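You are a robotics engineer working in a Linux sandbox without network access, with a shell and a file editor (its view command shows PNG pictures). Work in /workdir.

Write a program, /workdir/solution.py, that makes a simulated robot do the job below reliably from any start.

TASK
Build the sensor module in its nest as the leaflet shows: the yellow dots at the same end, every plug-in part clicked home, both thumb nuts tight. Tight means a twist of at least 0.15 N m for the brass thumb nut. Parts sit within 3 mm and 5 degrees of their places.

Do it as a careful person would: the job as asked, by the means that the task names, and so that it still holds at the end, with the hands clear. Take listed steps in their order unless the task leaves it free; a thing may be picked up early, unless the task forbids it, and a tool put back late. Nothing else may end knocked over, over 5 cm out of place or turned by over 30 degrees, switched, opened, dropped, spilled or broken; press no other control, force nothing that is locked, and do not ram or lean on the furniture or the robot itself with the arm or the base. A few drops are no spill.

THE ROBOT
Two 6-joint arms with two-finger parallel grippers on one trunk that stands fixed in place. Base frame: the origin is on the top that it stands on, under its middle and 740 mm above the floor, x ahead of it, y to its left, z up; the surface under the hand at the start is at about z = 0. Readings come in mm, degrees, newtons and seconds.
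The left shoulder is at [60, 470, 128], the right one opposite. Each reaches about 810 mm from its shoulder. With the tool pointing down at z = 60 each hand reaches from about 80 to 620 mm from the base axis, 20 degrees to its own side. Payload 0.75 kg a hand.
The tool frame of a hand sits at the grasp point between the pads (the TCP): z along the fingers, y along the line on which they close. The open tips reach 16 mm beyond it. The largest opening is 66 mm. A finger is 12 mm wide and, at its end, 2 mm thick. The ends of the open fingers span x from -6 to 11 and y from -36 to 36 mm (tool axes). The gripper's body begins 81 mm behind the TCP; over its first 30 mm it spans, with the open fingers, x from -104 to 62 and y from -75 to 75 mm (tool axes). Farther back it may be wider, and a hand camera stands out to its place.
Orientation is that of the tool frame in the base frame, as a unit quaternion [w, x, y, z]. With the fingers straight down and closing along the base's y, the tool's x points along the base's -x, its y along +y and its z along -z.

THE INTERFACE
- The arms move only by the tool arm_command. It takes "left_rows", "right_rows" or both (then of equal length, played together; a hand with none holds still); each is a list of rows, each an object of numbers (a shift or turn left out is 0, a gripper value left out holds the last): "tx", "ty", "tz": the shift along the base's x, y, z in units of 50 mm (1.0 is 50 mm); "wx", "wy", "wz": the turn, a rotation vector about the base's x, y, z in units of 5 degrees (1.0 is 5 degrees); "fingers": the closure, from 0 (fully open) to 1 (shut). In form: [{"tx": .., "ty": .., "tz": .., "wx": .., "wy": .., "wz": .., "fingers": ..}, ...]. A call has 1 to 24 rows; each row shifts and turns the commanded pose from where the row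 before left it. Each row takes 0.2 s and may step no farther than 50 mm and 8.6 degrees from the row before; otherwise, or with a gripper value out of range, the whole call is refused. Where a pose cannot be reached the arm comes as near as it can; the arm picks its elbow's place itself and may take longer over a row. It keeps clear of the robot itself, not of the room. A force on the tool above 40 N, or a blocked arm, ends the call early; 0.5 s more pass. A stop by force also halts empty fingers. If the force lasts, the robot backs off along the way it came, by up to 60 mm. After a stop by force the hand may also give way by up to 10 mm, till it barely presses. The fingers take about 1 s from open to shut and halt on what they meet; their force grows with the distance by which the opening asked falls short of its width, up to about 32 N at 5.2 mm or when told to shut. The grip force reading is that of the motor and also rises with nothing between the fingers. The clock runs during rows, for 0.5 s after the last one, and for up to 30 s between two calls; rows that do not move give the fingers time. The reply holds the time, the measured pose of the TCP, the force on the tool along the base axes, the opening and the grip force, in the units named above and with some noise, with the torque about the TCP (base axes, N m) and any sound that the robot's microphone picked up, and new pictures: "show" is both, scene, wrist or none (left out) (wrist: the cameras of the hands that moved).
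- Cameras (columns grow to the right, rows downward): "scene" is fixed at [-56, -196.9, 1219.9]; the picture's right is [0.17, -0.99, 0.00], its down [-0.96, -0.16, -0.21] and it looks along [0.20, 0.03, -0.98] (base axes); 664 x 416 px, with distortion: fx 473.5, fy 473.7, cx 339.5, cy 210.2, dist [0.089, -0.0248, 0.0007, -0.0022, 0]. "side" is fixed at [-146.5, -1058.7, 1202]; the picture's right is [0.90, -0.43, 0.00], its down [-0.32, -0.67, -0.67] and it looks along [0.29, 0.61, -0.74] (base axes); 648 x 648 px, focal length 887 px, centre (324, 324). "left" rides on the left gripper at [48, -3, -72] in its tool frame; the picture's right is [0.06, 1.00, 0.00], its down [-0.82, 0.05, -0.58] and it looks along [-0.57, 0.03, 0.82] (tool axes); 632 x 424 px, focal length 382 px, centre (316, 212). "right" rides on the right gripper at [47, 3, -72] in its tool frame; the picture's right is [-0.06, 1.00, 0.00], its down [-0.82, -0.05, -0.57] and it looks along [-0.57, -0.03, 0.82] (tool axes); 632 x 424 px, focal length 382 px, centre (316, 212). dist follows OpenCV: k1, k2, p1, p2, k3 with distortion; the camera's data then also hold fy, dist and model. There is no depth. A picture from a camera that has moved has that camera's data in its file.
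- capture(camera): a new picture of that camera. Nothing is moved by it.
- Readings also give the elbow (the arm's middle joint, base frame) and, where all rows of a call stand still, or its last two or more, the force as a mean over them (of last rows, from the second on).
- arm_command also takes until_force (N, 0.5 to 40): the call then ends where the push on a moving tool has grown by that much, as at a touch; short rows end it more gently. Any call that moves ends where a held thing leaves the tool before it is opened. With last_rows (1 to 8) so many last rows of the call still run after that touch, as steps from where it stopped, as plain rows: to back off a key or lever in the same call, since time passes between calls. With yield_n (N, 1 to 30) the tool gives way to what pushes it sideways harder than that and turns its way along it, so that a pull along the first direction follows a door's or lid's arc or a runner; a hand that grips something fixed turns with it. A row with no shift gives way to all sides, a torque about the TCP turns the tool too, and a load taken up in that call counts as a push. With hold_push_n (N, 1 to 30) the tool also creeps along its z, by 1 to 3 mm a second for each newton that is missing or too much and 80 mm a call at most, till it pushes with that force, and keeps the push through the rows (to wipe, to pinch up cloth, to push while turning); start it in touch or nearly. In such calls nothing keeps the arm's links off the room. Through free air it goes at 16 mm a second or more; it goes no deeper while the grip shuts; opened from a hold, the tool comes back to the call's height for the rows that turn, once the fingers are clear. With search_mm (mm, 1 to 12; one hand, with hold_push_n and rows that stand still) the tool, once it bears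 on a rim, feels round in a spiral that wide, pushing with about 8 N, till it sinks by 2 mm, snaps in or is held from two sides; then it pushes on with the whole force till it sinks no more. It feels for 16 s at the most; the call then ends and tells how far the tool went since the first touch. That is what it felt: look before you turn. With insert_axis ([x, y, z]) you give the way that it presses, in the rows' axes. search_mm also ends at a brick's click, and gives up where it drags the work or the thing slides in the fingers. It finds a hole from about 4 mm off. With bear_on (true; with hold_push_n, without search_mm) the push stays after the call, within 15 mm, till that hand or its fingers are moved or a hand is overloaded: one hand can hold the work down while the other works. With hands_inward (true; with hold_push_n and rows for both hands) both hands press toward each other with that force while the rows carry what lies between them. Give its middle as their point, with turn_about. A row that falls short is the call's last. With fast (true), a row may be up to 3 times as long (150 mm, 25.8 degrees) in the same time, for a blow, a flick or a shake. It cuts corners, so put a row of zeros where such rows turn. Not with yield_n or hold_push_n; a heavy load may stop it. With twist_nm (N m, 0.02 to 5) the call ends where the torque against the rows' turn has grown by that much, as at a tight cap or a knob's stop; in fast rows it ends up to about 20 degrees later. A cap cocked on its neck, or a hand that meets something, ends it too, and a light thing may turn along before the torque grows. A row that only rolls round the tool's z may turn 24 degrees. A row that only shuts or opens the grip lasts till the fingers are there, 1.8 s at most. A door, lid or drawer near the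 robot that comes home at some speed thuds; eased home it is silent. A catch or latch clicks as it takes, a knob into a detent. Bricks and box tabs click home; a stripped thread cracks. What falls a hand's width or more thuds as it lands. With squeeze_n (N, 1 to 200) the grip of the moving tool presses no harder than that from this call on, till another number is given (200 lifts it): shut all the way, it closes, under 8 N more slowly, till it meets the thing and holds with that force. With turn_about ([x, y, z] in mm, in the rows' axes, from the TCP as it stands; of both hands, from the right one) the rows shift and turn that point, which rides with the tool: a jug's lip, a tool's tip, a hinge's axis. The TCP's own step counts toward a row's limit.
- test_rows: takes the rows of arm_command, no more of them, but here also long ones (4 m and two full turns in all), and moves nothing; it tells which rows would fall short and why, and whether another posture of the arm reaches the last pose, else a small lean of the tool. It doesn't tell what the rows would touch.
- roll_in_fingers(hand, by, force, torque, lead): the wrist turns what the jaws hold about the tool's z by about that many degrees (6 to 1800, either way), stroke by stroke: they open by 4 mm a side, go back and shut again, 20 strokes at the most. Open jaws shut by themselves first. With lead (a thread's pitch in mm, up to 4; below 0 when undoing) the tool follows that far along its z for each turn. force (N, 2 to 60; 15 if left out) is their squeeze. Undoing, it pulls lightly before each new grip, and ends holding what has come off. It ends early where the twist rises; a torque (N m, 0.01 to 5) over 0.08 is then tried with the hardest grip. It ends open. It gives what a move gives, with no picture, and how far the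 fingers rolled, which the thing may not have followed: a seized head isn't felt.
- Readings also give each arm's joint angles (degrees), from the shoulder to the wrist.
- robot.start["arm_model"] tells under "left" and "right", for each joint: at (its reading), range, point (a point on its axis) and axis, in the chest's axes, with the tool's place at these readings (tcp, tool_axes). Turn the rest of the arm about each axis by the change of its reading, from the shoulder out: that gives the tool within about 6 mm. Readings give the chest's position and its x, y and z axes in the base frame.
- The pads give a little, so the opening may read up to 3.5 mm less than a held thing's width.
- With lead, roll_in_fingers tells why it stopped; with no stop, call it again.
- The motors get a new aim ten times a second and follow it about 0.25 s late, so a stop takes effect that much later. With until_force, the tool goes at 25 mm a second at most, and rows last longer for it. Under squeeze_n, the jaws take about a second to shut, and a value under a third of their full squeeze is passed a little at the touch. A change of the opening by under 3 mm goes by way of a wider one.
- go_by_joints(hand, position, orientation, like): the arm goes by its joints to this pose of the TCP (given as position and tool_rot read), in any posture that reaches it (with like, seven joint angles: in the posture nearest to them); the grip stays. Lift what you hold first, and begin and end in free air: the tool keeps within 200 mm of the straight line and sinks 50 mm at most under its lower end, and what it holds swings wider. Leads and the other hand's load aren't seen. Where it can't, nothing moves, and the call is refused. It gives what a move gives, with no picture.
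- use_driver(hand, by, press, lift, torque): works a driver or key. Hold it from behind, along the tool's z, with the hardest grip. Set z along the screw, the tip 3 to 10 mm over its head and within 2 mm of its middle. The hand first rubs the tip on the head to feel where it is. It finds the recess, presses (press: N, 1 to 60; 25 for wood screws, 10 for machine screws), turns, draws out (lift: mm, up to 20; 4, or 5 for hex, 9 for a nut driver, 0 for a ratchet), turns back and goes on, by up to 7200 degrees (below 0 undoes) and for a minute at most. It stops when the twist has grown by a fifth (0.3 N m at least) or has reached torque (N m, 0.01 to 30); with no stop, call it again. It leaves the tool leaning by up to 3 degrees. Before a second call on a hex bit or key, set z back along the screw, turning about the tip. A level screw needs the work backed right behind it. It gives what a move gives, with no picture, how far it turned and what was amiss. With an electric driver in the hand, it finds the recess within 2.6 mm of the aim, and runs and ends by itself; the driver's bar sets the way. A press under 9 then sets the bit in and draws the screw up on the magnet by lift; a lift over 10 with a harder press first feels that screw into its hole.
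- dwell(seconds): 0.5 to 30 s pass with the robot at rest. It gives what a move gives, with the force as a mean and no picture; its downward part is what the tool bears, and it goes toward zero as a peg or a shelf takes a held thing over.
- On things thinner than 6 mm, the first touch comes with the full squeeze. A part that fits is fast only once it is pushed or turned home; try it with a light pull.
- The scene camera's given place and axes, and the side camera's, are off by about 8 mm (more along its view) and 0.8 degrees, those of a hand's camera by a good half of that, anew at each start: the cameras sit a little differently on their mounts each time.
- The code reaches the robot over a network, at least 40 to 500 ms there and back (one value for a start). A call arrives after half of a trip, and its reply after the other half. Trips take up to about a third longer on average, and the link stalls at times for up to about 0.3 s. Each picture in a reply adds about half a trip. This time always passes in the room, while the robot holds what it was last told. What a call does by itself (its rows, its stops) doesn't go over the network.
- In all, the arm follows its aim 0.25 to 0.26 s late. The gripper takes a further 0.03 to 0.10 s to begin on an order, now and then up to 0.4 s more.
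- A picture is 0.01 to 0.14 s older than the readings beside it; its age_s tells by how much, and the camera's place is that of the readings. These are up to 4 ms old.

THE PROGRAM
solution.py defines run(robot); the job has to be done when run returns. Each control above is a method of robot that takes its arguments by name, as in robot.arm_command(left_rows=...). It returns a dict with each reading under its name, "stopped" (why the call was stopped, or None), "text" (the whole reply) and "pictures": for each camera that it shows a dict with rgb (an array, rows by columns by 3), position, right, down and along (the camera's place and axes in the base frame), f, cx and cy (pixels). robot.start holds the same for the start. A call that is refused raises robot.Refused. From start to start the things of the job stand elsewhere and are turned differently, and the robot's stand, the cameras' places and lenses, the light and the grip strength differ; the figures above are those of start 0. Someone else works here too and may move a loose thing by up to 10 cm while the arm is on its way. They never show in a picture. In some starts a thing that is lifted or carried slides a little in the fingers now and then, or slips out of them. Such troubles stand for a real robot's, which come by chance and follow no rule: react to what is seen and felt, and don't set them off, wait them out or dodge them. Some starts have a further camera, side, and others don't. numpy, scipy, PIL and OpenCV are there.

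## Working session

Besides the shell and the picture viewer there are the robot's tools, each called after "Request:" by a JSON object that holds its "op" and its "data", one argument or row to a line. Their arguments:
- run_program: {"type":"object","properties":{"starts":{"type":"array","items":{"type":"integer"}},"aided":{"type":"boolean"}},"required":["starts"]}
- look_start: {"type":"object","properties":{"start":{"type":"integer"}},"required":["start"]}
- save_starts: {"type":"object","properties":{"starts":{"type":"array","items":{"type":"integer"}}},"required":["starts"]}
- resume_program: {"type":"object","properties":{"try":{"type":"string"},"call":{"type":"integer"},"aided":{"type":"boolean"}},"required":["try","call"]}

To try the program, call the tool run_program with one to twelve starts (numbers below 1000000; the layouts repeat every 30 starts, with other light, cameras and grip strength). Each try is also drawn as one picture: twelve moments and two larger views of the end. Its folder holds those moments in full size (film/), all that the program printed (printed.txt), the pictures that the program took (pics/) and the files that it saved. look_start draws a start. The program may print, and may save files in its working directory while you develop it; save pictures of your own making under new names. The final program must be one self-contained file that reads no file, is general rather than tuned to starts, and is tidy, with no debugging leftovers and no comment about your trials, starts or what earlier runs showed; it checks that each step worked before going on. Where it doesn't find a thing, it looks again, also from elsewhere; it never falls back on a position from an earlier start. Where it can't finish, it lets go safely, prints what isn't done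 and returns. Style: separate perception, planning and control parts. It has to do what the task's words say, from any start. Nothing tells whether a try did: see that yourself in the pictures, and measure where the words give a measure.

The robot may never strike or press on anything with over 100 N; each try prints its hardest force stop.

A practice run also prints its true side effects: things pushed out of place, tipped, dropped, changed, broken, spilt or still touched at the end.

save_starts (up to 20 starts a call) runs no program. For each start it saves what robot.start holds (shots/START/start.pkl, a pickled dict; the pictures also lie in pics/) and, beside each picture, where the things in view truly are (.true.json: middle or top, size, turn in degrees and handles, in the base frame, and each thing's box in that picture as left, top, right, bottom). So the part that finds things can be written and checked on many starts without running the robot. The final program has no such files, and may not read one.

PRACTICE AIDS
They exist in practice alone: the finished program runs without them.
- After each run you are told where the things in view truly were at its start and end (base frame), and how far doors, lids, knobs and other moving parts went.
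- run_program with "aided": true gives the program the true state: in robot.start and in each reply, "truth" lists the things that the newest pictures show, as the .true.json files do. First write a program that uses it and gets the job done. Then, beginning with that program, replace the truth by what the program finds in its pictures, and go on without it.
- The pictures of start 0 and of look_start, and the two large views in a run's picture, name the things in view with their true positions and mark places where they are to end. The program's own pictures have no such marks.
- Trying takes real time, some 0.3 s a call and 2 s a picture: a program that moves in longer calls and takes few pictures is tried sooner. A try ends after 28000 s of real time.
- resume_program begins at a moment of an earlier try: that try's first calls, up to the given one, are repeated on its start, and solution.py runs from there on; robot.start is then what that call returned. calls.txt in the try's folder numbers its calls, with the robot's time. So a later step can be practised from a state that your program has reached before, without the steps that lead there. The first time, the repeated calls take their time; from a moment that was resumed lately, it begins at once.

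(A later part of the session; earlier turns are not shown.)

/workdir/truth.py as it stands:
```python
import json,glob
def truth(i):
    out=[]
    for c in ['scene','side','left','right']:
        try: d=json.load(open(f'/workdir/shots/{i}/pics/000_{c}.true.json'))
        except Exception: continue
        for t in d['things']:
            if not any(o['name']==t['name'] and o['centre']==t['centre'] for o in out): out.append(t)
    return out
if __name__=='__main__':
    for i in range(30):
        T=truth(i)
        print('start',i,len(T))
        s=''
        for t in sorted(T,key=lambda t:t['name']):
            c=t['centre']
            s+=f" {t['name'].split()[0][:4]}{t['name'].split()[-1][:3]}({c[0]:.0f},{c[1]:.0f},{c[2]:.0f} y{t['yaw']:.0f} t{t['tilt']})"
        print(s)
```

```bash
cd /workdir && cat src/f1_look.py src/f2_handle.py src/g_job.py
```

```text
# =============================================================================
# Control: moving over the bench and looking at it
# =============================================================================

NOTHING = np.zeros((0, 3))
# the camera's distance from the waist, its bearing (outward is positive), its height and the tool's lean
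PARKED = (210, 25, 380, -10)
SWEEP = ((150, 40, 380, -16), (250, 22, 385, -12), (250, -8, 385, -12), (150, -22, 380, -16),
         (270, -38, 380, -12), (290, -66, 375, -12), (150, -85, 380, -16))


def stance(arm, radius, bearing, height, lean):
    shoulder = arm.kinematics.shoulder
    bearing *= np.sign(shoulder[1])
    rotation = tool_down(bearing, lean)
    eye = shoulder * [1, 1, 0] + radius * turn(Z * bearing)[:, 0] + height * Z
    return arm.solve(pose(eye - rotation @ arm.given_mount[:3, 3], rotation))


class Mover:
    """Leads one arm at a time over the bench while the other waits out of the way."""

    def __init__(self, robot):
        self.robot = robot
        self.arms = [Arm(robot, side) for side in ("left", "right")]
        self.bench = Bench(self.arms)
        self.active = None

    def terrain(self, *without):
        return Terrain(self.bench.without(*without), self.bench.clutter)

    def use(self, arm):
        """Makes this the working arm."""
        if self.active is not None and self.active is not arm:
            self.fly(self.active, stance(self.active, *PARKED))
        self.active = arm

    def fly(self, arm, joints, then=(), terrain=None, carried=NOTHING, **options):
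        """Lifts the hand and takes it by a free way to a raised posture, and on from there."""
        if arm.command is None:
            arm.anchor()
        raised = overhead(arm.kinematics, arm.tool, carried)
        path = [raised] * 2 if arm.kinematics.forward(raised)[2, 3] > arm.tool[2, 3] + 3 else []
        path += route(arm.kinematics, raised, joints, terrain or self.terrain(), carried)
        arm.travel(path + list(then), **options)

    def hover(self, arm, tool, carried=NOTHING, **options):
        """Brings the hand down to a pose from straight above it."""
        self.use(arm)
        above = overhead(arm.kinematics, tool, carried, 15.0)
        self.fly(arm, above, [above, arm.solve(tool)], carried=carried, **options)

    def look_at(self, target, distance, arms=None, **wishes):
        """A picture of a place by the first of the arms that can look at it, or None."""
        terrain = self.terrain()
        arms = arms or sorted(self.arms, key=lambda arm: norm(target - arm.kinematics.shoulder) - 120 * (arm is self.active))
        for arm in arms:
            joints = viewpoint(arm, np.asarray(target, float), distance, terrain, **wishes)
            if joints is not None:
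                self.use(arm)
                self.fly(arm, joints, terrain=terrain, opening=OPEN, rest=1, look=True)
                return arm.shot()
        return None

    def sweep(self, arm, more=0):
        """Pictures of an arm's side of the bench from high above."""
        shots = []
        self.use(arm)
        self.fly(arm, stance(arm, *PARKED), opening=OPEN)
        for radius, bearing, height, lean in SWEEP:
            arm.travel([stance(arm, radius, bearing + more, height, lean)], rest=1, look=True)
            shots.append(arm.shot())
        return shots

    def survey(self):
        """Gets to know the cameras, the joints' zeros and where everything lies."""
        for arm in self.arms:
            arm.anchor()
            arm.travel([stance(arm, *PARKED)])
        shots = []
        for arm in self.arms:
            shots += self.sweep(arm)
            calibrate_camera(arm, shots[-len(SWEEP):])
        views = [shot.view() for shot in shots]
        fit, view = find_large("nest", views)
        if fit.support < 0.3:
            raise Setback("the nest wasn't found")
        calibration = Calibration(self.arms)
        calibration.add(shots[views.index(view)], fit)
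        calibration.solve()
        self.calibrate(calibration, shots)
        views = [shot.view() for shot in shots]
        for kind in ("tray", "board", "cover"):
            self.bench.note_large(kind, views)
        self.bench.note_ground(views)
        self.bench.note_parts(views)

    def calibrate(self, calibration, shots):
        """Adds views of the nest, with the wrists turned this way and that."""
        def take_in(shot):
            view, nest = shot.view(), Thing("nest", calibration.nest)
            if angle_between(view.eye - nest.middle, Z) < 48 and coverage(view, nest) > 0.5:
                fit = locate(view, nest, reach=90)
                if fit.support > 0.45:
                    calibration.add(shot, fit)
                    calibration.solve()

        for shot in shots:
            take_in(shot)
        for arm in self.arms[::-1]:
            near_end = np.sign((arm.kinematics.shoulder - calibration.nest[:3, 3]) @ calibration.nest[:3, 0])
            for along, distance, spin in ((40, 330, 0), (0, 300, 90), (50, 290, -90)):
                shot = self.look_at(apply(calibration.nest, (near_end * along, 0, 20)), distance, [arm], spin=spin)
                if shot is not None:
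                    take_in(shot)
                    shots.append(shot)
        for arm in self.arms:
            arm.kinematics.limits += arm.offsets[:, None]
        self.bench.fixtures.append(Thing("plate", calibration.nest))
        self.bench.built.append(Thing("housing", calibration.nest))

    def inspect(self, thing):
        """Looks at a loose thing from near by; returns it as it is found there, or None."""
        shot = self.look_at(thing.middle, 330 if thing.kind in LARGE else 230)
        self.bench.loose.remove(thing)
        if shot is None:
            return None
        view = shot.view()
        if thing.kind in LARGE:
            fit = locate(view, thing, self.bench.things, 40, (8, 8, 5, 4, 4, 5) if thing.kind == "board" else RESTING)
            self.bench.loose += [thing.at(fit.frame)] if fit.support > 0.35 else []
        for other in self.bench.large:
            if other.kind in ("tray", "mast") and other.distance(thing.middle)[0] < 40:
                fit = fit_thing(view, other, (4, 4, 0.3, 0.1, 0.1, 2), self.bench.things, reaches=(16, 8, 4))
                other.frame = levelled(fit.frame) if fit.support > 0.3 else other.frame
        self.bench.note_parts([view])
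        same = [other for other in self.bench.of_kind(thing.kind) if norm(other.middle - thing.middle) < 25]
        if not same and thing.kind not in LARGE and not any(other.distance(thing.middle)[0] < 3 for other in self.bench.loose):
            fit = fit_thing(view, thing, LEANING, self.bench.things)
            same = [thing.at(fit.frame)] if fit.support > 0.45 else []
            self.bench.loose += same
        return min(same, key=lambda other: norm(other.middle - thing.middle), default=None)

    def look_around(self, kind, place):
        """Looks for a thing that has left a place; tells whether one more of its kind is known now."""
        known, views = len(self.bench.of_kind(kind)), []
        for spin in (0, 90, -90):
            shot = self.look_at(place * [1, 1, 0], 390, spin=spin)
            if shot is not None:
                views.append(shot.view())
                if kind in LARGE:
                    self.bench.note_large(kind, views)
                self.bench.note_parts(views[-1:])
            if len(self.bench.of_kind(kind)) > known:
                return True
        return False

    def look_everywhere(self, more):
        """Forgets the loose things and finds them anew, also close to the arms' bases and the mast."""
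        views = []
        for arm in sorted(self.arms, key=lambda arm: arm is not self.active):
            base = arm.kinematics.shoulder * [1, 1, 0]
            nooks = [base * [1, 0.15, 0], *(base + 120 * turn(Z * (bearing + more))[:, 0] for bearing in (-70, 0, 70))]
            shots = self.sweep(arm, more) + [self.look_at(nook, 330, [arm]) for nook in nooks]
            views += [shot.view() for shot in shots if shot is not None]
        self.bench.loose = self.bench.of_kind("tray")
        for kind in ("tray", "board", "cover"):
            if self.bench.built_in(kind) is None:
                self.bench.note_large(kind, views)
        self.bench.note_parts(views)

    def find(self, kind, awkward=()):
        """A loose thing of a kind, freshly seen from near by; those at awkward places are left for last."""
        def reluctance(thing):
            return thing.doubt + min(thing.seen_from, 1000) / 2000 + sum(norm(thing.middle - place) < 15 for place in awkward)

        for more in (8, -8, None):
            for _ in range(6):
                if not self.bench.of_kind(kind):
                    break
                thing = min(self.bench.of_kind(kind), key=reluctance)
                found = self.inspect(thing)
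                if found is not None:
                    return found
                self.look_around(kind, thing.middle)
            if more is not None:
                self.look_everywhere(more)
        raise LookupError(f"no {kind} is to be seen")
# =============================================================================
# Control: taking parts, carrying them and putting them down
# =============================================================================

class Handler(Mover):
    """Handles one part at a time; `grasp` is the pose of the held part in the tool frame."""

    def __init__(self, robot):
        super().__init__(robot)
        self.held = self.hold = self.grasp = self.imprint = None

    def reach(self, arm, target, tolerance=0.4, tries=3):
        """Steps to a pose until the readings show it; height counts less than the sideways miss."""
        for _ in range(tries):
            arm.step(target)
            miss = difference(target, arm.tool)
            if norm(miss[:3] * [1, 1, 0.4]) < tolerance and norm(miss[3:]) < 1.5 * tolerance:
                break

    def take(self, thing, hold):
        """Grips a thing and lifts it."""
        arm, way = hold.arm, rising(hold.tool)
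        tips = apply(hold.tool, finger_points(hold.width, hold.opening))[:, 2].min()
        top = apply(thing.frame, GRIPS[thing.kind][0][2])[2] + 5 if thing.kind in LARGE else thing.corners[:, 2].max()
        height = max(top, tips + 10) + 10 + 10 * (thing.kind == "cover") - tips
        self.hover(arm, shifted(hold.tool, way * height), opening=hold.opening, rest=1, look=True)
        fit = refit(arm.shot().view(), thing, self.bench.without(thing))
        if fit.support < 0.3:
            raise Setback(f"the {thing.kind} isn't where it was seen")
        if thing.kind != "cover" or norm(thing.at(fit.frame).middle - thing.middle) > 4:
            frame = nearest_likeness(thing.kind, fit.frame, thing.frame)
            hold, thing.frame = replace(hold, tool=frame @ inverse(thing.frame) @ hold.tool), frame
        tool = settled(hold.tool, hold.width, self.terrain(thing))
        self.reach(arm, shifted(tool, way * (height - 6)), 0.8, 2)
        self.reach(arm, tool, 0.7, 2)
        arm.grip(0.0, look=True)
        if not hold.width - 4.5 < arm.width < hold.width + 2:
            raise Setback(f"the fingers closed to {arm.width:.0f} mm on the {thing.kind}")
        self.held, self.hold, self.grasp = thing, hold, pinched(thing.kind, hold, inverse(arm.tool) @ thing.frame)
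        self.bench.loose.remove(thing)
        thing.frame, thing.light = arm.tool @ self.grasp, 1.0 if thing.kind in LARGE else 0.65
        self.imprint = None if thing.kind in LARGE else Imprint(arm.shot(), thing)
        arm.travel([arm.solve(shifted(tool, way * 30))], stride=12, rest=1, look=True)
        self.check_grasp(arm.shot(), refine=True)

    def still_holding(self):
        return self.hold.arm.width > self.hold.width - 4.5

    def check_grasp(self, shot, refine=False):
        """Measures how the part sits in the fingers."""
        thing, tool = self.held, shot.tool
        motion, likeness = self.imprint.follow(shot) if self.imprint else (np.eye(4), 1.0)
        thing.frame = tool @ motion @ self.grasp
        if refine or not self.imprint:
            fit = fit_in_hand(shot, thing, self.bench.things)
            thing.frame, likeness = fit.frame, likeness if self.imprint else fit.support
        if likeness < 0.2 or not self.still_holding():
            raise Setback(f"the {thing.kind} has slipped")
        self.grasp, self.imprint = inverse(tool) @ thing.frame, self.imprint and Imprint(shot, thing)

    def tool_for(self, goal, like):
        """The tool's pose, near a planned one, that gives the held part a pose."""
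        return nearest_likeness(self.held.kind, goal, like @ self.grasp) @ inverse(self.grasp)

    def load(self):
        """Points on the held part, in the tool frame."""
        return apply(self.grasp, spanned(Thing(self.held.kind, np.eye(4))))

    def carry(self, arm, tool):
        """Takes the held part to a pose of the tool and looks."""
        self.hover(arm, tool, self.load(), rest=1, look=True)
        return arm.shot()

    def lift_off(self, arm, opening):
        """Opens the fingers, lifts them off and looks."""
        arm.grip(opening)
        arm.travel([arm.solve(shifted(arm.tool, rising(arm.tool) * 28))], stride=12, rest=1, look=True)

    def let_go(self, arm, opening):
        """Leaves the held thing where it is, as a loose one."""
        thing, self.held = self.held, None
        thing.frame, thing.light = arm.tool @ self.grasp, 1.0
        self.bench.loose.append(thing)
        self.lift_off(arm, opening)
        return thing

    def tool_on_bench(self, move):
        """The tool's pose that rests the held part on the bench, as nearly in the planned way as the hand can."""
        planned, wanted = move.give.tool, self.tool_for(move.goal, move.give.tool)
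        step = difference(wanted, planned)
        tool = stepped(planned, step * min(15 / (norm(step[3:]) + 1e-6), 1))
        lowest = min(apply(tool, self.load())[:, 2].min(),
                     apply(tool, finger_points(move.give.width, move.give.opening))[:, 2].min() - 0.5)
        return shifted(tool, -Z * lowest)

    def put_down(self, move, checked=True):
        """Stands the held part on the bench."""
        arm = move.give.arm
        shot = self.carry(arm, shifted(self.tool_on_bench(move), Z * 22))
        if checked:
            self.check_grasp(shot)
        tool = self.tool_on_bench(move)
        self.reach(arm, shifted(tool, Z * 4), 0.8, 2)
        arm.step(shifted(tool, -Z * 1.5), free=False)
        thing = self.let_go(arm, move.give.opening)
        thing.frame = nearest_likeness(thing.kind, move.goal, thing.frame)
        return thing

    def free_hand(self):
        """After a setback: lets go of what isn't held properly, notes what has fallen, and lifts the hand."""
        arm = self.active
        if self.held is not None and not self.still_holding():
            thing, self.held = self.held, None
            place = apply(arm.tool @ self.grasp, thing.solid.middle)
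            thing.frame, thing.light = shifted(thing.frame, (place - thing.middle) * [1, 1, 0]), 1.0
            thing.frame = shifted(thing.frame, -Z * thing.corners[:, 2].min())
            self.bench.loose.append(thing)
        if self.held is None and arm.width < OPEN - 5:
            arm.grip(arm.width + 8)
        if arm.command is None:
            with contextlib.suppress(Setback):
                arm.play([{"tz": 0.3}] * int(np.clip((150 - arm.tool[2, 3]) / 15, 1, 5)))
            arm.anchor()
# =============================================================================
# The job
# =============================================================================

class Job(Fitter):
    def __init__(self, robot):
        super().__init__(robot)
        self.steps = leaflet_steps()

    def plan(self, thing, takes, seat, straight=True):
        terrain = self.terrain(thing)
        goal = self.bench.built_in(seat.on).frame @ seat.frame
        return plan_move(self.arms, thing.kind, takes, goal, terrain, free_spots(self.bench, terrain), straight)

    def bring(self, thing, seat, failed):
        """Brings a part to its seat, by way of the bench where it must be grasped anew."""
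        for _ in range(4):
            takes = holds(self.arms, thing, self.terrain(thing))
            for key, hold in takes.items():
                hold.cost += 4.0 * sum(key[:2] == other[:2] and abs(wrapped(key[2] - other[2])) < 7 for other in failed)
            move = self.plan(thing, takes, seat)
            if move.final and seat.kind in HIDING:
                self.hover(move.give.arm, shifted(move.give.tool, Z * HIDING[seat.kind]), opening=OPEN, rest=1, look=True)
                move.goal = self.sight(move.give.arm.shot(), seat)
            failed.append(move.take.key)
            self.take(thing, move.take)
            failed.pop()
            if move.final:
                return self.install(move, seat)
            thing = self.put_down(move)
        raise Setback(f"the {thing.kind} doesn't come to rest as planned")

    def recover(self, seat):
        """Leaves the working hand empty and free; a part that it still holds goes back on the bench."""
        for _ in range(3):
            with contextlib.suppress(Setback, self.robot.Refused):
                self.free_hand()
                if self.held is not None:
                    self.put_down(self.plan(self.held, {self.hold.key: self.hold}, seat, straight=False), checked=False)
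                return
        raise LookupError("the hand can't be freed")

    def fill(self, seat):
        """Does one step of the leaflet, trying again after setbacks."""
        failed, awkward = [], []
        for _ in range(10):
            self.active.heard = ""
            try:
                thing = self.find(seat.kind, awkward)
                awkward.append(thing.middle)
                return self.bring(thing, seat, failed)
            except (Setback, self.robot.Refused) as setback:
                print(f"{seat.kind}: {setback}")
                if seat.on == "board" and "snap" in self.active.heard:
                    self.count_in(thing, seat)
                    return self.recover(seat)
                self.recover(seat)
        raise LookupError(f"the {seat.kind} can't be put in")

    def fasten(self, seat):
        """Tightens a nut that is on its stud, trying again after setbacks."""
        for _ in range(5):
            try:
                return self.tighten(seat)
            except (Setback, self.robot.Refused) as setback:
                print(f"nut: {setback}")
                self.recover(seat)
        raise LookupError("the nut can't be tightened")

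    def build(self):
        self.survey()
        while self.steps:
            self.fill(self.steps[0])
            if self.steps[0].kind == "nut":
                self.fasten(self.steps[0])
            self.steps.pop(0)

    def finish(self):
        """Takes the hands clear of the work."""
        with contextlib.suppress(Setback, self.robot.Refused):
            self.free_hand()
            self.fly(self.active, stance(self.active, *PARKED), opening=OPEN)


def run(robot):
    job = Job(robot)
    try:
        job.build()
    except (LookupError, Setback) as trouble:
        print(f"Stopped: {trouble}. Not done: {', '.join(seat.kind for seat in job.steps)}.")
    job.finish()
```

```bash
cd /workdir && cat src/f3_fit.py src/c3_layout.py src/c6_bench.py src/c4_calibration.py
```

```text
# =============================================================================
# Control: putting parts in their seats
# =============================================================================

TIGHT = 0.15
LONG_STROKE, SHORT_STROKE, STROKES_TO_SEAT = 64.0, 40.0, 36
WIDE_GRIP, LIGHT_GRIP, FULL_GRIP = fingers_row(NUT_WIDTH + 6), fingers_row(NUT_WIDTH - 3.5), fingers_row(0)
# where to try for a seat, from the place that the picture gives: along and across the module
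TRIALS = ((0, 0), (0, 0), (1.5, 0), (-1.5, 0), (0, 1.5), (0, -1.5), (3, 0), (-3, 0))
# parts that hide their seats when held, and from how high the empty hand looks at those beforehand
HIDING = {"board": 70, "cover": 80, "nut": 45}
MOST_LEAN, UNSNAPPED = 3.8, 3.0


def height_over(arm, home):
    return arm.tool[2, 3] - home[2, 3]


def distance_aside(arm, home):
    return norm((arm.tool - home)[:2, 3])


def plumb(arm, home, height):
    """The pose at a height over `home`, but sideways where the tool is now."""
    return shifted(home, (arm.tool - home)[:3, 3] * [1, 1, 0] + Z * height)


class Fitter(Handler):
    """Puts the held part in its seat; `home` is always the tool's pose with the part seated."""

    def fit_base(self, shot, seat, spread, reaches):
        """Fits the thing that takes a part, about that part's seat."""
        base = self.bench.built_in(seat.on)
        others = self.bench.things + ([] if self.held is None else [self.held.at(shot.tool @ self.grasp)])
        return fit_thing(shot.view(), base, spread, others, pose((base.frame @ seat.frame)[:3, 3]), reaches)

    def sight(self, shot, seat):
        """The pose of a seat as it shows in a picture."""
        fit = self.fit_base(shot, seat, (2, 2, 1, 0.4, 0.4, 0.6), (16, 8, 4))
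        if fit.support < 0.2:
            raise Setback(f"the place of the {seat.kind} isn't seen")
        return fit.frame @ seat.frame

    def line_up(self, shot, move, seat):
        """Finds `home`, if the part still sits so in the fingers that it can be put in."""
        seated = self.tool_for(self.bench.built_in(seat.on).frame @ seat.frame, shot.tool)
        astray = difference(seated, move.give.tool)
        if norm(astray[3:]) > 20 or astray[2] < -4 \
                or self.terrain().room(shifted(seated, Z * 2), move.give.width, move.give.width + 4) < 0:
            raise Setback(f"the {seat.kind} has shifted too far in the fingers")
        return self.tool_for(move.goal, shot.tool)

    def enter(self, arm, home, seat):
        """Lowers the part; where it bears on a rim, rubs it lightly in a spiral. Tells if it went in."""
        plugged = seat.on == "board"
        deep, inside = max(seat.entry - 9, 0 if plugged else -1), seat.entry - (2.8 if plugged else 4.8)
        self.reach(arm, shifted(home, Z * np.clip(height_over(arm, home), seat.entry + 1, seat.entry + 2.5)))
        arm.trace([(shifted(home, Z * height), 0) for height in np.linspace(seat.entry, deep, 4)])
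        if height_over(arm, home) > inside:
            centre, radius = plumb(arm, home, height_over(arm, home) - 1.5), 2.2 if plugged else 3.0
            spiral = [shifted(centre, radius * min(0.3 + k / 10, 1) * turn(Z * 45 * k)[:, 0]) for k in range(17)]
            arm.trace([(tool, 1.0) for tool in [*spiral, centre]] + [(plumb(arm, home, deep), 0)] * 2)
        if not self.still_holding():
            raise Setback(f"the {seat.kind} has slipped")
        return height_over(arm, home) < inside and distance_aside(arm, home) < 4.3

    def press(self, arm, home):
        """Presses the part into its socket harder and harder, till it snaps; not hard if it stays as high as the rim."""
        start = plumb(arm, home, 0)
        for force in (4, 7, 10, 13, 17):
            if "snap" in arm.heard or distance_aside(arm, start) > 3 or force > 10 and height_over(arm, home) > 4.4:
                break
            tool = shifted(start, Z * (height_over(arm, home) - 1.5))
            arm.trace([(tool, force - 1.5), (tool, force)])
        arm.step(arm.tool, free=False)

    def lower(self, arm, home):
        """Slides the part down its posts or studs; tells if it got to their foot, and not beside them."""
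        for _ in range(4):
            arm.trace([(plumb(arm, home, height), 0) for height in np.linspace(height_over(arm, home), -2, 4)[1:]])
            if height_over(arm, home) < 2.5:
                break
        return height_over(arm, home) < 3.6 and distance_aside(arm, home) < 4.3

    def caught(self, arm, seat, before):
        """Lifts the part a little; if the board rises with it, the socket has a grip on it and it is set down again."""
        if arm.command is None:
            arm.anchor()
        low = arm.tool
        arm.travel([arm.solve(shifted(low, Z * 5.5))], stride=8, rest=1, look=True)
        was, now = ((self.fit_base(shot, seat, (3, 3, 4, 1, 2, 1), (20, 10, 6, 4)).frame @ seat.frame)[2, 3]
                    for shot in (before, arm.shot()))
        if now > was + 2.2:
            arm.trace([(plumb(arm, low, 2), 0), (plumb(arm, low, -0.5), 0)])
        return now > was + 2.2

    def put_in(self, arm, home, seat, shot):
        """One attempt to get the held part into its seat, so that it may be let go."""
        arm.heard = ""
        if seat.on != "board":
            return self.enter(arm, home, seat) and self.lower(arm, home)
        with contextlib.suppress(Setback):
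            self.enter(arm, home, seat)
            self.press(arm, home)
        return "snap" in arm.heard or self.caught(arm, seat, shot)

    def install(self, move, seat):
        """Seats the held part, lets go and makes sure that it is there."""
        arm, thing, base = move.give.arm, self.held, self.bench.built_in(seat.on)
        shot = self.carry(arm, shifted(self.tool_for(move.goal, move.give.tool), Z * (seat.entry + 12)))
        for aside in TRIALS:
            self.check_grasp(shot)
            if seat.kind not in HIDING:
                move.goal = self.sight(shot, seat)
            home = shifted(self.line_up(shot, move, seat), base.frame[:3, :2] @ aside)
            if self.put_in(arm, home, seat, shot):
                break
            arm.travel([arm.solve(plumb(arm, home, seat.entry + 12))], stride=8, rest=1, look=True)
            shot = arm.shot()
        else:
            raise Setback(f"the {seat.kind} doesn't go in")
        self.let_go(arm, move.give.opening)
        if seat.on == "board":
            self.secure(move.give, thing, seat)
        else:
            self.confirm(arm.shot(), thing, nearest_likeness(thing.kind, move.goal, thing.frame))
        self.count_in(thing, seat)

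    def confirm(self, shot, thing, goal):
        """Makes sure by a picture that a part is in its seat."""
        fit = fit_thing(shot.view(), thing.at(goal), (2, 2, 1, 1.5, 1.5, 2), self.bench.without(thing))
        miss = difference(fit.frame @ pose(thing.solid.middle), goal @ pose(thing.solid.middle))
        if fit.support < 0.2 or norm(miss[:2]) > 4 or miss[2] > 3:
            raise Setback(f"the {thing.kind} doesn't sit right")

    def secure(self, hold, thing, seat):
        """Looks at a part in its socket; while it leans or hasn't snapped in, grips it anew, rights it and presses."""
        arm, planned = hold.arm, self.bench.built_in(seat.on).frame @ seat.frame
        for vigour in (1.0, 1.5, 2.0):
            shot, snapped = arm.shot(), "snap" in arm.heard
            goal, proud = self.sight(shot, seat), Z * (0 if snapped else UNSNAPPED)
            thing.frame = shifted(goal, proud)
            lean = lean_in_socket(shot.view(), thing, self.bench.without(thing))
            if snapped and abs(lean) < MOST_LEAN:
                return
            pivot, home = thing.frame @ pose(Z * NOSE / 2), goal @ inverse(planned) @ hold.tool
            self.reach(arm, shifted(home, proud), 0.7, 2)
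            arm.grip(0.0)
            rocks = [pivot @ pose(rotation=turn(Y * -lean * vigour * share)) @ inverse(pivot) for share in (0.5, 1, 1)]
            arm.trace([(rock @ arm.tool, 3.0) for rock in rocks])
            self.press(arm, rocks[-1] @ home)
            self.lift_off(arm, hold.opening)
        if "snap" not in arm.heard:
            raise LookupError(f"the {thing.kind} doesn't click home")

    def count_in(self, thing, seat):
        """Notes a part as built in."""
        base = self.bench.built_in(seat.on)
        self.held, self.hold.arm.heard = None, ""
        self.bench.loose = [other for other in self.bench.loose if other is not thing]
        if seat.kind == "cover":
            self.bench.built = [Thing("module", base.frame)]
        elif seat.on == "board":
            base.solid = Solid(base.solid.pieces + moved(thing.solid.pieces, seat.frame[:3, 3]))
        else:
            self.bench.built.append(Thing(thing.kind, base.frame @ seat.frame))

    def tighten(self, seat):
        """Runs a nut down its stud, then turns it with a full grip until its twist has twice stopped the hand."""
        while seat.stops < 2:
            arm, tool = self.straddle(seat)
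            self.run_down(arm, tool, seat)
            self.pull_up(arm, tool, seat)
            self.free_hand()
        self.bench.built[-1].frame[2, 3] = NUT_SEAT

    def straddle(self, seat):
        """Puts the open fingers of a hand round the nut on a stud; returns the arm and its tool's pose."""
        module = self.bench.built_in(seat.on).frame
        place = (module @ seat.frame)[:3, 3]
        arms = sorted(self.arms, key=lambda arm: arm is not self.active)
        arm, tool = screwing_pose(arms, place, place - module[:3, 3])
        self.hover(arm, shifted(tool, Z * 45), opening=NUT_WIDTH + 10, rest=1, look=True)
        tool = shifted(tool, (self.sight(arm.shot(), seat)[:3, 3] - place) * [1, 1, 0])
        self.reach(arm, shifted(tool, Z * 20), 0.8, 2)
        self.reach(arm, tool, 0.7, 2)
        return arm, tool

    def run_down(self, arm, tool, seat):
        """Makes those of the light strokes that are still to be made."""
        while seat.strokes < STROKES_TO_SEAT:
            seat.strokes += 2
            arm.play([row for _ in range(2) for row in (
                WIDE_GRIP, *arm.rewind_rows(tool, -LONG_STROKE / 2), STILL, LIGHT_GRIP, *arm.roll_rows(LONG_STROKE), STILL)])
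            if arm.width < NUT_WIDTH - 3.4:
                raise Setback("the fingers lost the nut")

    def pull_up(self, arm, tool, seat):
        """Turns the nut till its twist stops the hand; as that eases the hand back, firm strokes follow."""
        def regrip():
            return [WIDE_GRIP, *arm.rewind_rows(tool @ pose(-2.5 * X), -SHORT_STROKE / 2), STILL, STILL, FULL_GRIP]

        for _ in range(20):
            arm.play(regrip())
            if arm.wring(SHORT_STROKE, TIGHT):
                break
        else:
            raise Setback("the nut doesn't get tight")
        seat.stops += 1
        for _ in range(2):
            arm.play([*regrip(), *arm.roll_rows(0.8 * SHORT_STROKE, 12.0), STILL])
# =============================================================================
# Perception: colours, and the large things as seen from above
# =============================================================================

AREA_LOW, AREA_HIGH = np.array([-200.0, -860.0]), np.array([800.0, 860.0])


def colour_masks(rgb):
    """Sorts white-balanced colours into the classes that the things of the job have."""
    hue, saturation, value = np.moveaxis(cv2.cvtColor(rgb.astype(np.float32), cv2.COLOR_RGB2HSV), -1, 0)
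    vivid = (saturation > 0.42) & (saturation * value > 22)
    blue = (hue > 195) & (hue < 245)
    return {"bench": blue & (saturation > 0.27) & (saturation < 0.62) & (value > 62),
            "dark": (value < 105) & (saturation < 0.25),
            "light": (value >= 105) & (saturation < 0.25),
            "clear": (hue > 150) & (hue < 235) & (saturation > 0.05) & (saturation < 0.3) & (value > 85),
            "white": (value >= 112) & (saturation < 0.2),
            "red": vivid & ((hue < 14) | (hue > 340)),
            "warm": (saturation > 0.35) & (saturation * value > 14) & (hue >= 14) & (hue < 75),
            "green": (saturation > 0.3) & (saturation * value > 16) & (hue > 100) & (hue < 170),
            "blue": blue & (hue > 214) & (saturation > 0.62) & (value > 70)}


class Mosaic:
    """The share of the views that show each colour class at each place of a level plane."""

    CELL = 4.0

    def __init__(self, views, height):
        xs, ys = (np.arange(low, high, self.CELL) for low, high in zip(AREA_LOW, AREA_HIGH))
        self.points = np.stack([*np.meshgrid(xs, ys, indexing="ij"), np.full((len(xs), len(ys)), float(height))], -1)
        self.share, total = {}, np.full(self.points.shape[:2], 1e-6)
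        for view in views:
            pixels = view.project(self.points)
            steepness = -unit(self.points - view.eye)[..., 2]
            weight = view.sees(pixels) * (view.depth(self.points) > 20) * steepness ** 4
            total += weight
            for name, mask in colour_masks(view.colours(pixels)).items():
                self.share[name] = self.share.get(name, 0) + weight * mask
        self.share = {name: (share / total).astype(np.float32) for name, share in self.share.items()}
        self.seen = total > 1e-3

    def under(self, thing, margin):
        local = apply(inverse(thing.frame), self.points)[..., :2]
        return ((local > thing.solid.low[:2] - margin) & (local < thing.solid.high[:2] + margin)).all(-1)

    def rectangles(self, inside, outside, length, width, yaws=range(0, 180, 5), open_behind=False):
        """The likeliest places and turns of a rectangle of one look on a ground of another, the best first."""
        reach = int((np.hypot(length, width) / 2 + 24) / self.CELL)
        grid = np.stack(np.meshgrid(*[np.arange(-reach, reach + 1) * self.CELL] * 2, indexing="ij"), -1)
        scores = []
        for yaw in yaws:
            local = grid @ turn(Z * yaw)[:2, :2]
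            beyond = (np.abs(local) - [length / 2, width / 2]).max(-1)
            core, ring = beyond < 0, (beyond > 2) & (beyond < 24) & ~(open_behind & (local[..., 0] > 0))
            scores.append(sum(cv2.filter2D(share, -1, (kernel / kernel.sum()).astype(np.float32), borderType=0)
                              for share, kernel in ((inside, core), (outside, ring))))
        best = np.max(scores, 0)
        while best.max() > 0.5:
            cell = np.unravel_index(best.argmax(), best.shape)
            yield flat_pose(*self.points[cell][:2], 0, yaws[np.argmax([score[cell] for score in scores])])
            best[np.linalg.norm(self.points - self.points[cell], axis=2) < length / 2] = -np.inf


def coverage(view, thing):
    """How much of a thing's top the view has in sight, weighted by its size in the picture."""
    solid = thing.solid
    grid = np.stack(np.meshgrid(*np.linspace(solid.low, solid.high, 9).T[:2], solid.high[2]), -1).reshape(-1, 3)
    points = apply(thing.frame, grid)
    depth = view.depth(points)
    return float((view.sees(view.project(points)) * (depth > 20) / np.maximum(depth, 250)).mean() * view.focal)


def locate(view, thing, others=(), reach=70, spread=(15, 15, 15, 5, 5, 5), turns=range(-8, 9, 2)):
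    """Fits a thing whose place in the picture is only roughly known."""
    others = overlapping(view, thing, others)
    frame = search(view, outline(view, thing, others, 7), reach, turns) @ thing.frame
    return fit_thing(view, Thing(thing.kind, frame), spread, others, reaches=(14, 8, 5, 4))


# kind: height at which it is looked for, its colours, the size of that patch, the turns that it may have
LARGE = {"nest": (12, ("light",), 350, 100, (0, 180)), "tray": (8, ("dark",), 209, 219, (0, 90, 180, 270)),
         "board": (4, ("green",), 180, 46, (0, 180)), "cover": (30, ("clear",), 230, 66, (0,))}


def find_large(kind, views, known=(), spread=(15, 15, 15, 5, 5, 5)):
    """The best fit of a large thing and the view that gave it, leaving out the places of known things."""
    height, colours, length, width, turns = LARGE[kind]
    mosaic = Mosaic(views, height)
    inside = sum(mosaic.share[name] for name in colours)
    for other in known:
        inside[mosaic.under(other, 5)] = 0
    best = Fit(np.eye(4)), None
    for place in itertools.islice(mosaic.rectangles(inside, mosaic.share["bench"] - inside, length, width), 3):
        for yaw in turns:
            thing = Thing(kind, place @ flat_pose(0, 0, 0, yaw) @ pose(-SHAPES[kind].middle * [1, 1, 0]))
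            view = max(views, key=lambda view: coverage(view, thing))
            fit = locate(view, thing, known, 45, spread)
            if fit.count > 100 and fit.support > best[0].support:
                best = fit, view
        if best[0].support > 0.55:
            break
    return best


def find_leaflet(ground, known):
    """The leaflet, by the light patch that its foot makes on the bench."""
    light = ground.share["light"] * (ground.share["bench"] < 0.1)
    for other in known:
        light[ground.under(other, 15)] = 0
    places = ground.rectangles(light, ground.share["bench"] - light, 180, 420, range(-45, 46, 3), open_behind=True)
    place = next(places, None)
    return None if place is None else Thing("leaflet", place @ pose(-92 * X))
# =============================================================================
# Perception: what is known of the bench
# =============================================================================

class Bench:
    """The fixtures, the loose things and those that are built in already."""

    def __init__(self, arms):
        self.shoulders = [arm.kinematics.shoulder * [1, 1, 0] for arm in arms]
        self.fixtures = [Thing("mast", np.eye(4))] + [Thing("arm base", pose(place)) for place in self.shoulders]
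        self.loose, self.built = [], []
        self.bare = self.clutter = None

    @property
    def things(self):
        return self.fixtures + self.built + self.loose

    @property
    def large(self):
        return self.fixtures + self.built + [thing for thing in self.loose if thing.kind in LARGE]

    def without(self, *some):
        return [thing for thing in self.things if not any(thing is other for other in some)]

    def of_kind(self, kind):
        return [thing for thing in self.loose if thing.kind == kind]

    def built_in(self, kind):
        return next((thing for thing in self.built if thing.kind == kind), None)

    def note_large(self, kind, views):
        """Takes in a large thing; what seemed to be small parts on a board or cover were details of it."""
        known = [thing for thing in self.large if thing.kind != kind]
        spread = (15, 15, 8, 8, 8, 5) if kind == "board" else (15, 15, 2, 0.5, 0.5, 5)
        fit, view = find_large(kind, views, known, spread)
        if fit.support > 0.3:
            found = Thing(kind, fit.frame if kind == "board" else levelled(fit.frame))
            details = [thing for thing in self.loose if thing.kind not in LARGE and kind != "tray" and found.covers(thing.middle)]
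            self.loose = [thing for thing in self.loose if thing.kind != kind and thing not in details] + [found]

    def note_ground(self, views):
        """Finds the leaflet, the bare parts of the bench and dark things that have no model."""
        ground = Mosaic(views, 0)
        leaflet = find_leaflet(ground, self.large)
        self.fixtures += [leaflet] if leaflet else []
        self.bare = ground.share["bench"] > 0.6
        dark = ground.share["dark"] > 0.7
        for thing in self.large:
            dark[ground.under(thing, 30)] = False
        self.clutter = 16 * ndimage.binary_opening(dark, np.ones((2, 2))).astype(np.uint8)

    def note_parts(self, views):
        """Takes in the small parts that the views show, unless they are known from a better view."""
        order = list(KINDS_OF_COLOUR)
        sightings = [(view, blob) for view in views for blob in find_blobs(view, self.large)
                     if min(norm(blob.place - place) for place in self.shoulders) < 700]
        for view, blob in sorted(sightings, key=lambda pair: (order.index(pair[1].colour), pair[1].range)):
            sight = view.eye + np.outer(view.depth(blob.place) + np.arange(-24, 25, 4), view.rays(blob.pixels.mean(0)))
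            near = [thing for thing in self.loose if thing.kind not in LARGE and thing.distance(sight).min() < 6]
            stale = [thing for thing in near if thing.kind in KINDS_OF_COLOUR[blob.colour] and blob.range < 0.8 * thing.seen_from]
            if len(stale) < len(near) and not stale:
                continue
            thing = identify(view, blob, self.without(*stale))
            if thing.doubt < 0.45:
                self.loose = [other for other in self.loose if other not in stale] + [thing]
# =============================================================================
# Perception: the joints' true zeros, from views of the nest
# =============================================================================

def levelled(frame):
    return flat_pose(*frame[:2, 3], 0, heading(frame[:3, 0]))


class Calibration:
    """Finds the joint offsets of both arms, and the nest's place, that make all views of it agree."""

    OFFSET_SPREAD = np.array([1.2, 0.4, 0.4, 2.5, 2.5, 2.5])
    VIEW_SPREAD = np.array([0.5, 0.5, 0.6, 0.35, 0.35, 0.12])

    def __init__(self, arms):
        self.arms, self.sightings, self.nest = arms, [], None

    def add(self, shot, fit):
        """Takes in a fit of the nest made with the present offsets."""
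        middle = fit.frame @ pose(SHAPES["nest"].middle)
        doubt = np.linalg.inv(fit.information + 1e-4 * np.eye(6)) + np.diag(self.VIEW_SPREAD ** 2)
        self.sightings.append((shot, inverse(shot.tool) @ middle, np.linalg.cholesky(np.linalg.inv(doubt)).T))
        if self.nest is None:
            self.nest = levelled(fit.frame)

    def misses(self, unknowns):
        offsets = dict(zip(self.arms, unknowns[:12].reshape(2, 6)))
        middle = flat_pose(*unknowns[12:14], 0, unknowns[14]) @ pose(SHAPES["nest"].middle)
        rows = [weights @ difference(shot.arm.kinematics.forward(shot.reading + offsets[shot.arm]) @ seen, middle)
                for shot, seen, weights in self.sightings]
        return np.concatenate(rows + [offset / self.OFFSET_SPREAD for offset in offsets.values()])

    def solve(self):
        start = np.r_[self.arms[0].offsets, self.arms[1].offsets, self.nest[:2, 3], heading(self.nest[:3, 0])]
        start = least_squares(self.misses, start, max_nfev=6).x
        unknowns = least_squares(self.misses, start, loss="soft_l1", f_scale=2.0, max_nfev=8).x
        self.arms[0].offsets, self.arms[1].offsets = unknowns[:12].reshape(2, 6)
        self.nest = flat_pose(*unknowns[12:14], 0, unknowns[14])
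```

```bash
cd /workdir && cat dev/t64.py dev/t72.py dev/off.py dev/rec.py | head -150; ls runs/031_start46 runs/031_start46/shots | head -50; cat runs/031_start46/printed.txt | tail -20
```

```text
from rec import *
import rec
from truth import truth
NM={'spacer':'spacer','plug':'plug','fuse':'fuse','relay':'relay','red card':'red','blue card':'blue','yellow card':'yellow','nut':'nut','board':'circuit','cover':'cover'}
runs=sorted(os.path.basename(d) for p in sys.argv[2:] for d in glob.glob(f'/workdir/runs/{p}*'))
for run in runs[int(sys.argv[1])::2]:
    ck=min(int(f[3:-4]) for f in os.listdir(f'/workdir/runs/{run}') if f.startswith('ck_'));rec._J[run]=m=job(run,ck);S=int(run.split('start')[1])%30
    views=[shot_of(run,n).view() for n in range(ck+1) if os.path.exists(f'/workdir/runs/{run}/shots/{n}.pkl')]
    m.bench.loose=[t for t in m.bench.loose if t.kind in LARGE];m.bench.note_parts(views)
    T=truth(S);used=set();fp=[];good=[]
    for t in m.bench.loose:
        if t.kind=='tray': continue
        c=[i for i,x in enumerate(T) if NM[t.kind] in x['name'] and norm((np.array(x['centre'])-t.middle)[:2])<20]
        if c: used.add(c[0]);good.append(t.doubt)
        else: fp.append(f"{t.kind}({t.middle[0]:.0f},{t.middle[1]:.0f} d{t.doubt:.2f} r{t.seen_from:.0f})")
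    print(run[4:],f'maxd{max(good):.2f}','FP',' '.join(fp),'MISS',[(x['name'],x['centre']) for i,x in enumerate(T) if i not in used and any(n in x['name'] for n in NM.values())])
from rec import *
import rec
ims=[]
for run in sys.argv[1:]:
    ck=min(int(f[3:-4]) for f in os.listdir(f'/workdir/runs/{run}') if f.startswith('ck_'));rec._J[run]=m=job(run,ck)
    views=[shot_of(run,n).view() for n in range(ck+1) if os.path.exists(f'/workdir/runs/{run}/shots/{n}.pkl')]
    g=Mosaic(views,0)
    im=np.stack([g.share['bench'],g.share['light'],g.share['light']+.3*g.share['dark']],-1).clip(0,1)*255
    im=cv2.resize(im.astype(np.uint8)[::-1,::-1],None,fx=1.5,fy=1.5)
    ims.append(im)
sheet(ims,2)
from lib import *
import os,re,json
_c=os.getcwd();os.chdir('/tmp');exec(open('/workdir/dev/harness.py').read());os.chdir(_c)
def job(run,n=None):
    ck=sorted(int(f[3:-4]) for f in os.listdir(f'/workdir/runs/{run}') if f.startswith('ck_'));return Un(open(f'/workdir/runs/{run}/ck_{n or ck[-1]}.pkl','rb')).load()
def shots(run,m):
    "call number -> Shot"
    W={int(a):float(b) for a,b in re.findall(r'^#(\d+) .*? w ([\d.]+) F',open(f'/workdir/runs/{run}/log.txt').read(),re.M)};out={}
    for f in sorted(glob.glob(f'/workdir/runs/{run}/pics/*_left.json')+glob.glob(f'/workdir/runs/{run}/pics/*_right.json')):
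        n,side=os.path.basename(f)[:-5].split('_');n=int(n);out[n]=(f,side,W.get(n,66))
    return out
def load(m,entry):
    f,side,w=entry;p=json.load(open(f));p=p.get('camera',p);a=m.arms[side=='right'];p['rgb']=cv2.imread(f[:-5]+'.png')[...,::-1].copy()
    for k,al in (('f','focal'),): 
        if k not in p: p[k]=p[al]
    return Shot(a,p,a.kinematics.solve(camera_frame(p)@inverse(a.given_mount),-5),w)
def _ss(s,d): s.__dict__.update(d);s.solid=d.get('solid') or SHAPES[s.kind]
Thing.__setstate__=_ss
from off import *
_J={}
def J(run):
    if run not in _J: _J[run]=job(run)
    return _J[run]
def records(run,tag,kind=''):
    "fit records of a run: (name, rec)"
    out=[]
    for f in sorted(glob.glob(f'/workdir/runs/{run}/v*_{tag}_{kind}*.jpg')):
        p=f'/workdir/runs/{run}/shots/'+os.path.basename(f)[:4]+'.fit'
        if os.path.exists(p): r=pickle.load(open(p,'rb'));r['run']=run;r['name']=os.path.basename(f)[:4];out.append(r)
    return out
def reply(run,n):
    while not os.path.exists(f'/workdir/runs/{run}/shots/{n}.pkl'): n-=1
    o=pickle.load(open(f'/workdir/runs/{run}/shots/{n}.pkl','rb'))
    for p in o['pictures'].values(): p['rgb']=cv2.imdecode(p['rgb'],1)
    return o
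def shot_of(run,n):
    o=reply(run,n);side=list(o['pictures'])[0];a=J(run).arms[side=='right'];a.take(o);s=a.shot();s.truth=o.get('truth',[]);return s
def parts(r):
    s=shot_of(r['run'],r['n']);k,F,l=r['thing'];return s,Thing(k,F,light=l),[Thing(a,b) for a,b in r['others']]
def over(view,things,others=(),box=(190,165,440,415),z=2):
    im=cv2.resize(np.ascontiguousarray(view.rgb.clip(0,255).astype(np.uint8)[...,::-1]),None,fx=z,fy=z,interpolation=cv2.INTER_CUBIC)
    for k,t in enumerate(things):
        for u,v in (outline(view,t,others).pixels+.5)*z-.5: cv2.circle(im,(int(round(u*4)),int(round(v*4))),4,[(255,0,255),(0,255,255),(0,0,255)][k%3],-1,cv2.LINE_AA,2)
    im=im[::-1,::-1]
    return np.ascontiguousarray(im if box is None else im[int(box[1]*z):int(box[3]*z),int(box[0]*z):int(box[2]*z)])
def sheet(ims,cols,path='/tmp/m.png',labels=None):
    ims=[i.copy() for i in ims]
    for i,l in zip(ims,labels or []): cv2.putText(i,l,(3,14),0,.45,(0,255,255),1,cv2.LINE_AA)
    ims+= [np.zeros_like(ims[0])]*(-len(ims)%cols)
    cv2.imwrite(path,np.vstack([np.hstack(ims[i:i+cols]) for i in range(0,len(ims),cols)]))
runs/031_start46:
calls.txt
film
film.png
log.txt
pics
printed.txt
shots
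solution.py

runs/031_start46/shots:
10.pkl
11.pkl
12.pkl
15.pkl
16.pkl
17.pkl
18.pkl
19.pkl
20.pkl
21.pkl
6.pkl
7.pkl
8.pkl
9.pkl
Setback("the nest wasn't found") left ['spacer', 'spacer', 'spacer', 'spacer', 'board', 'red card', 'blue card', 'yellow card', 'relay', 'fuse', 'fuse', 'plug', 'plug', 'cover', 'nut', 'nut']
```

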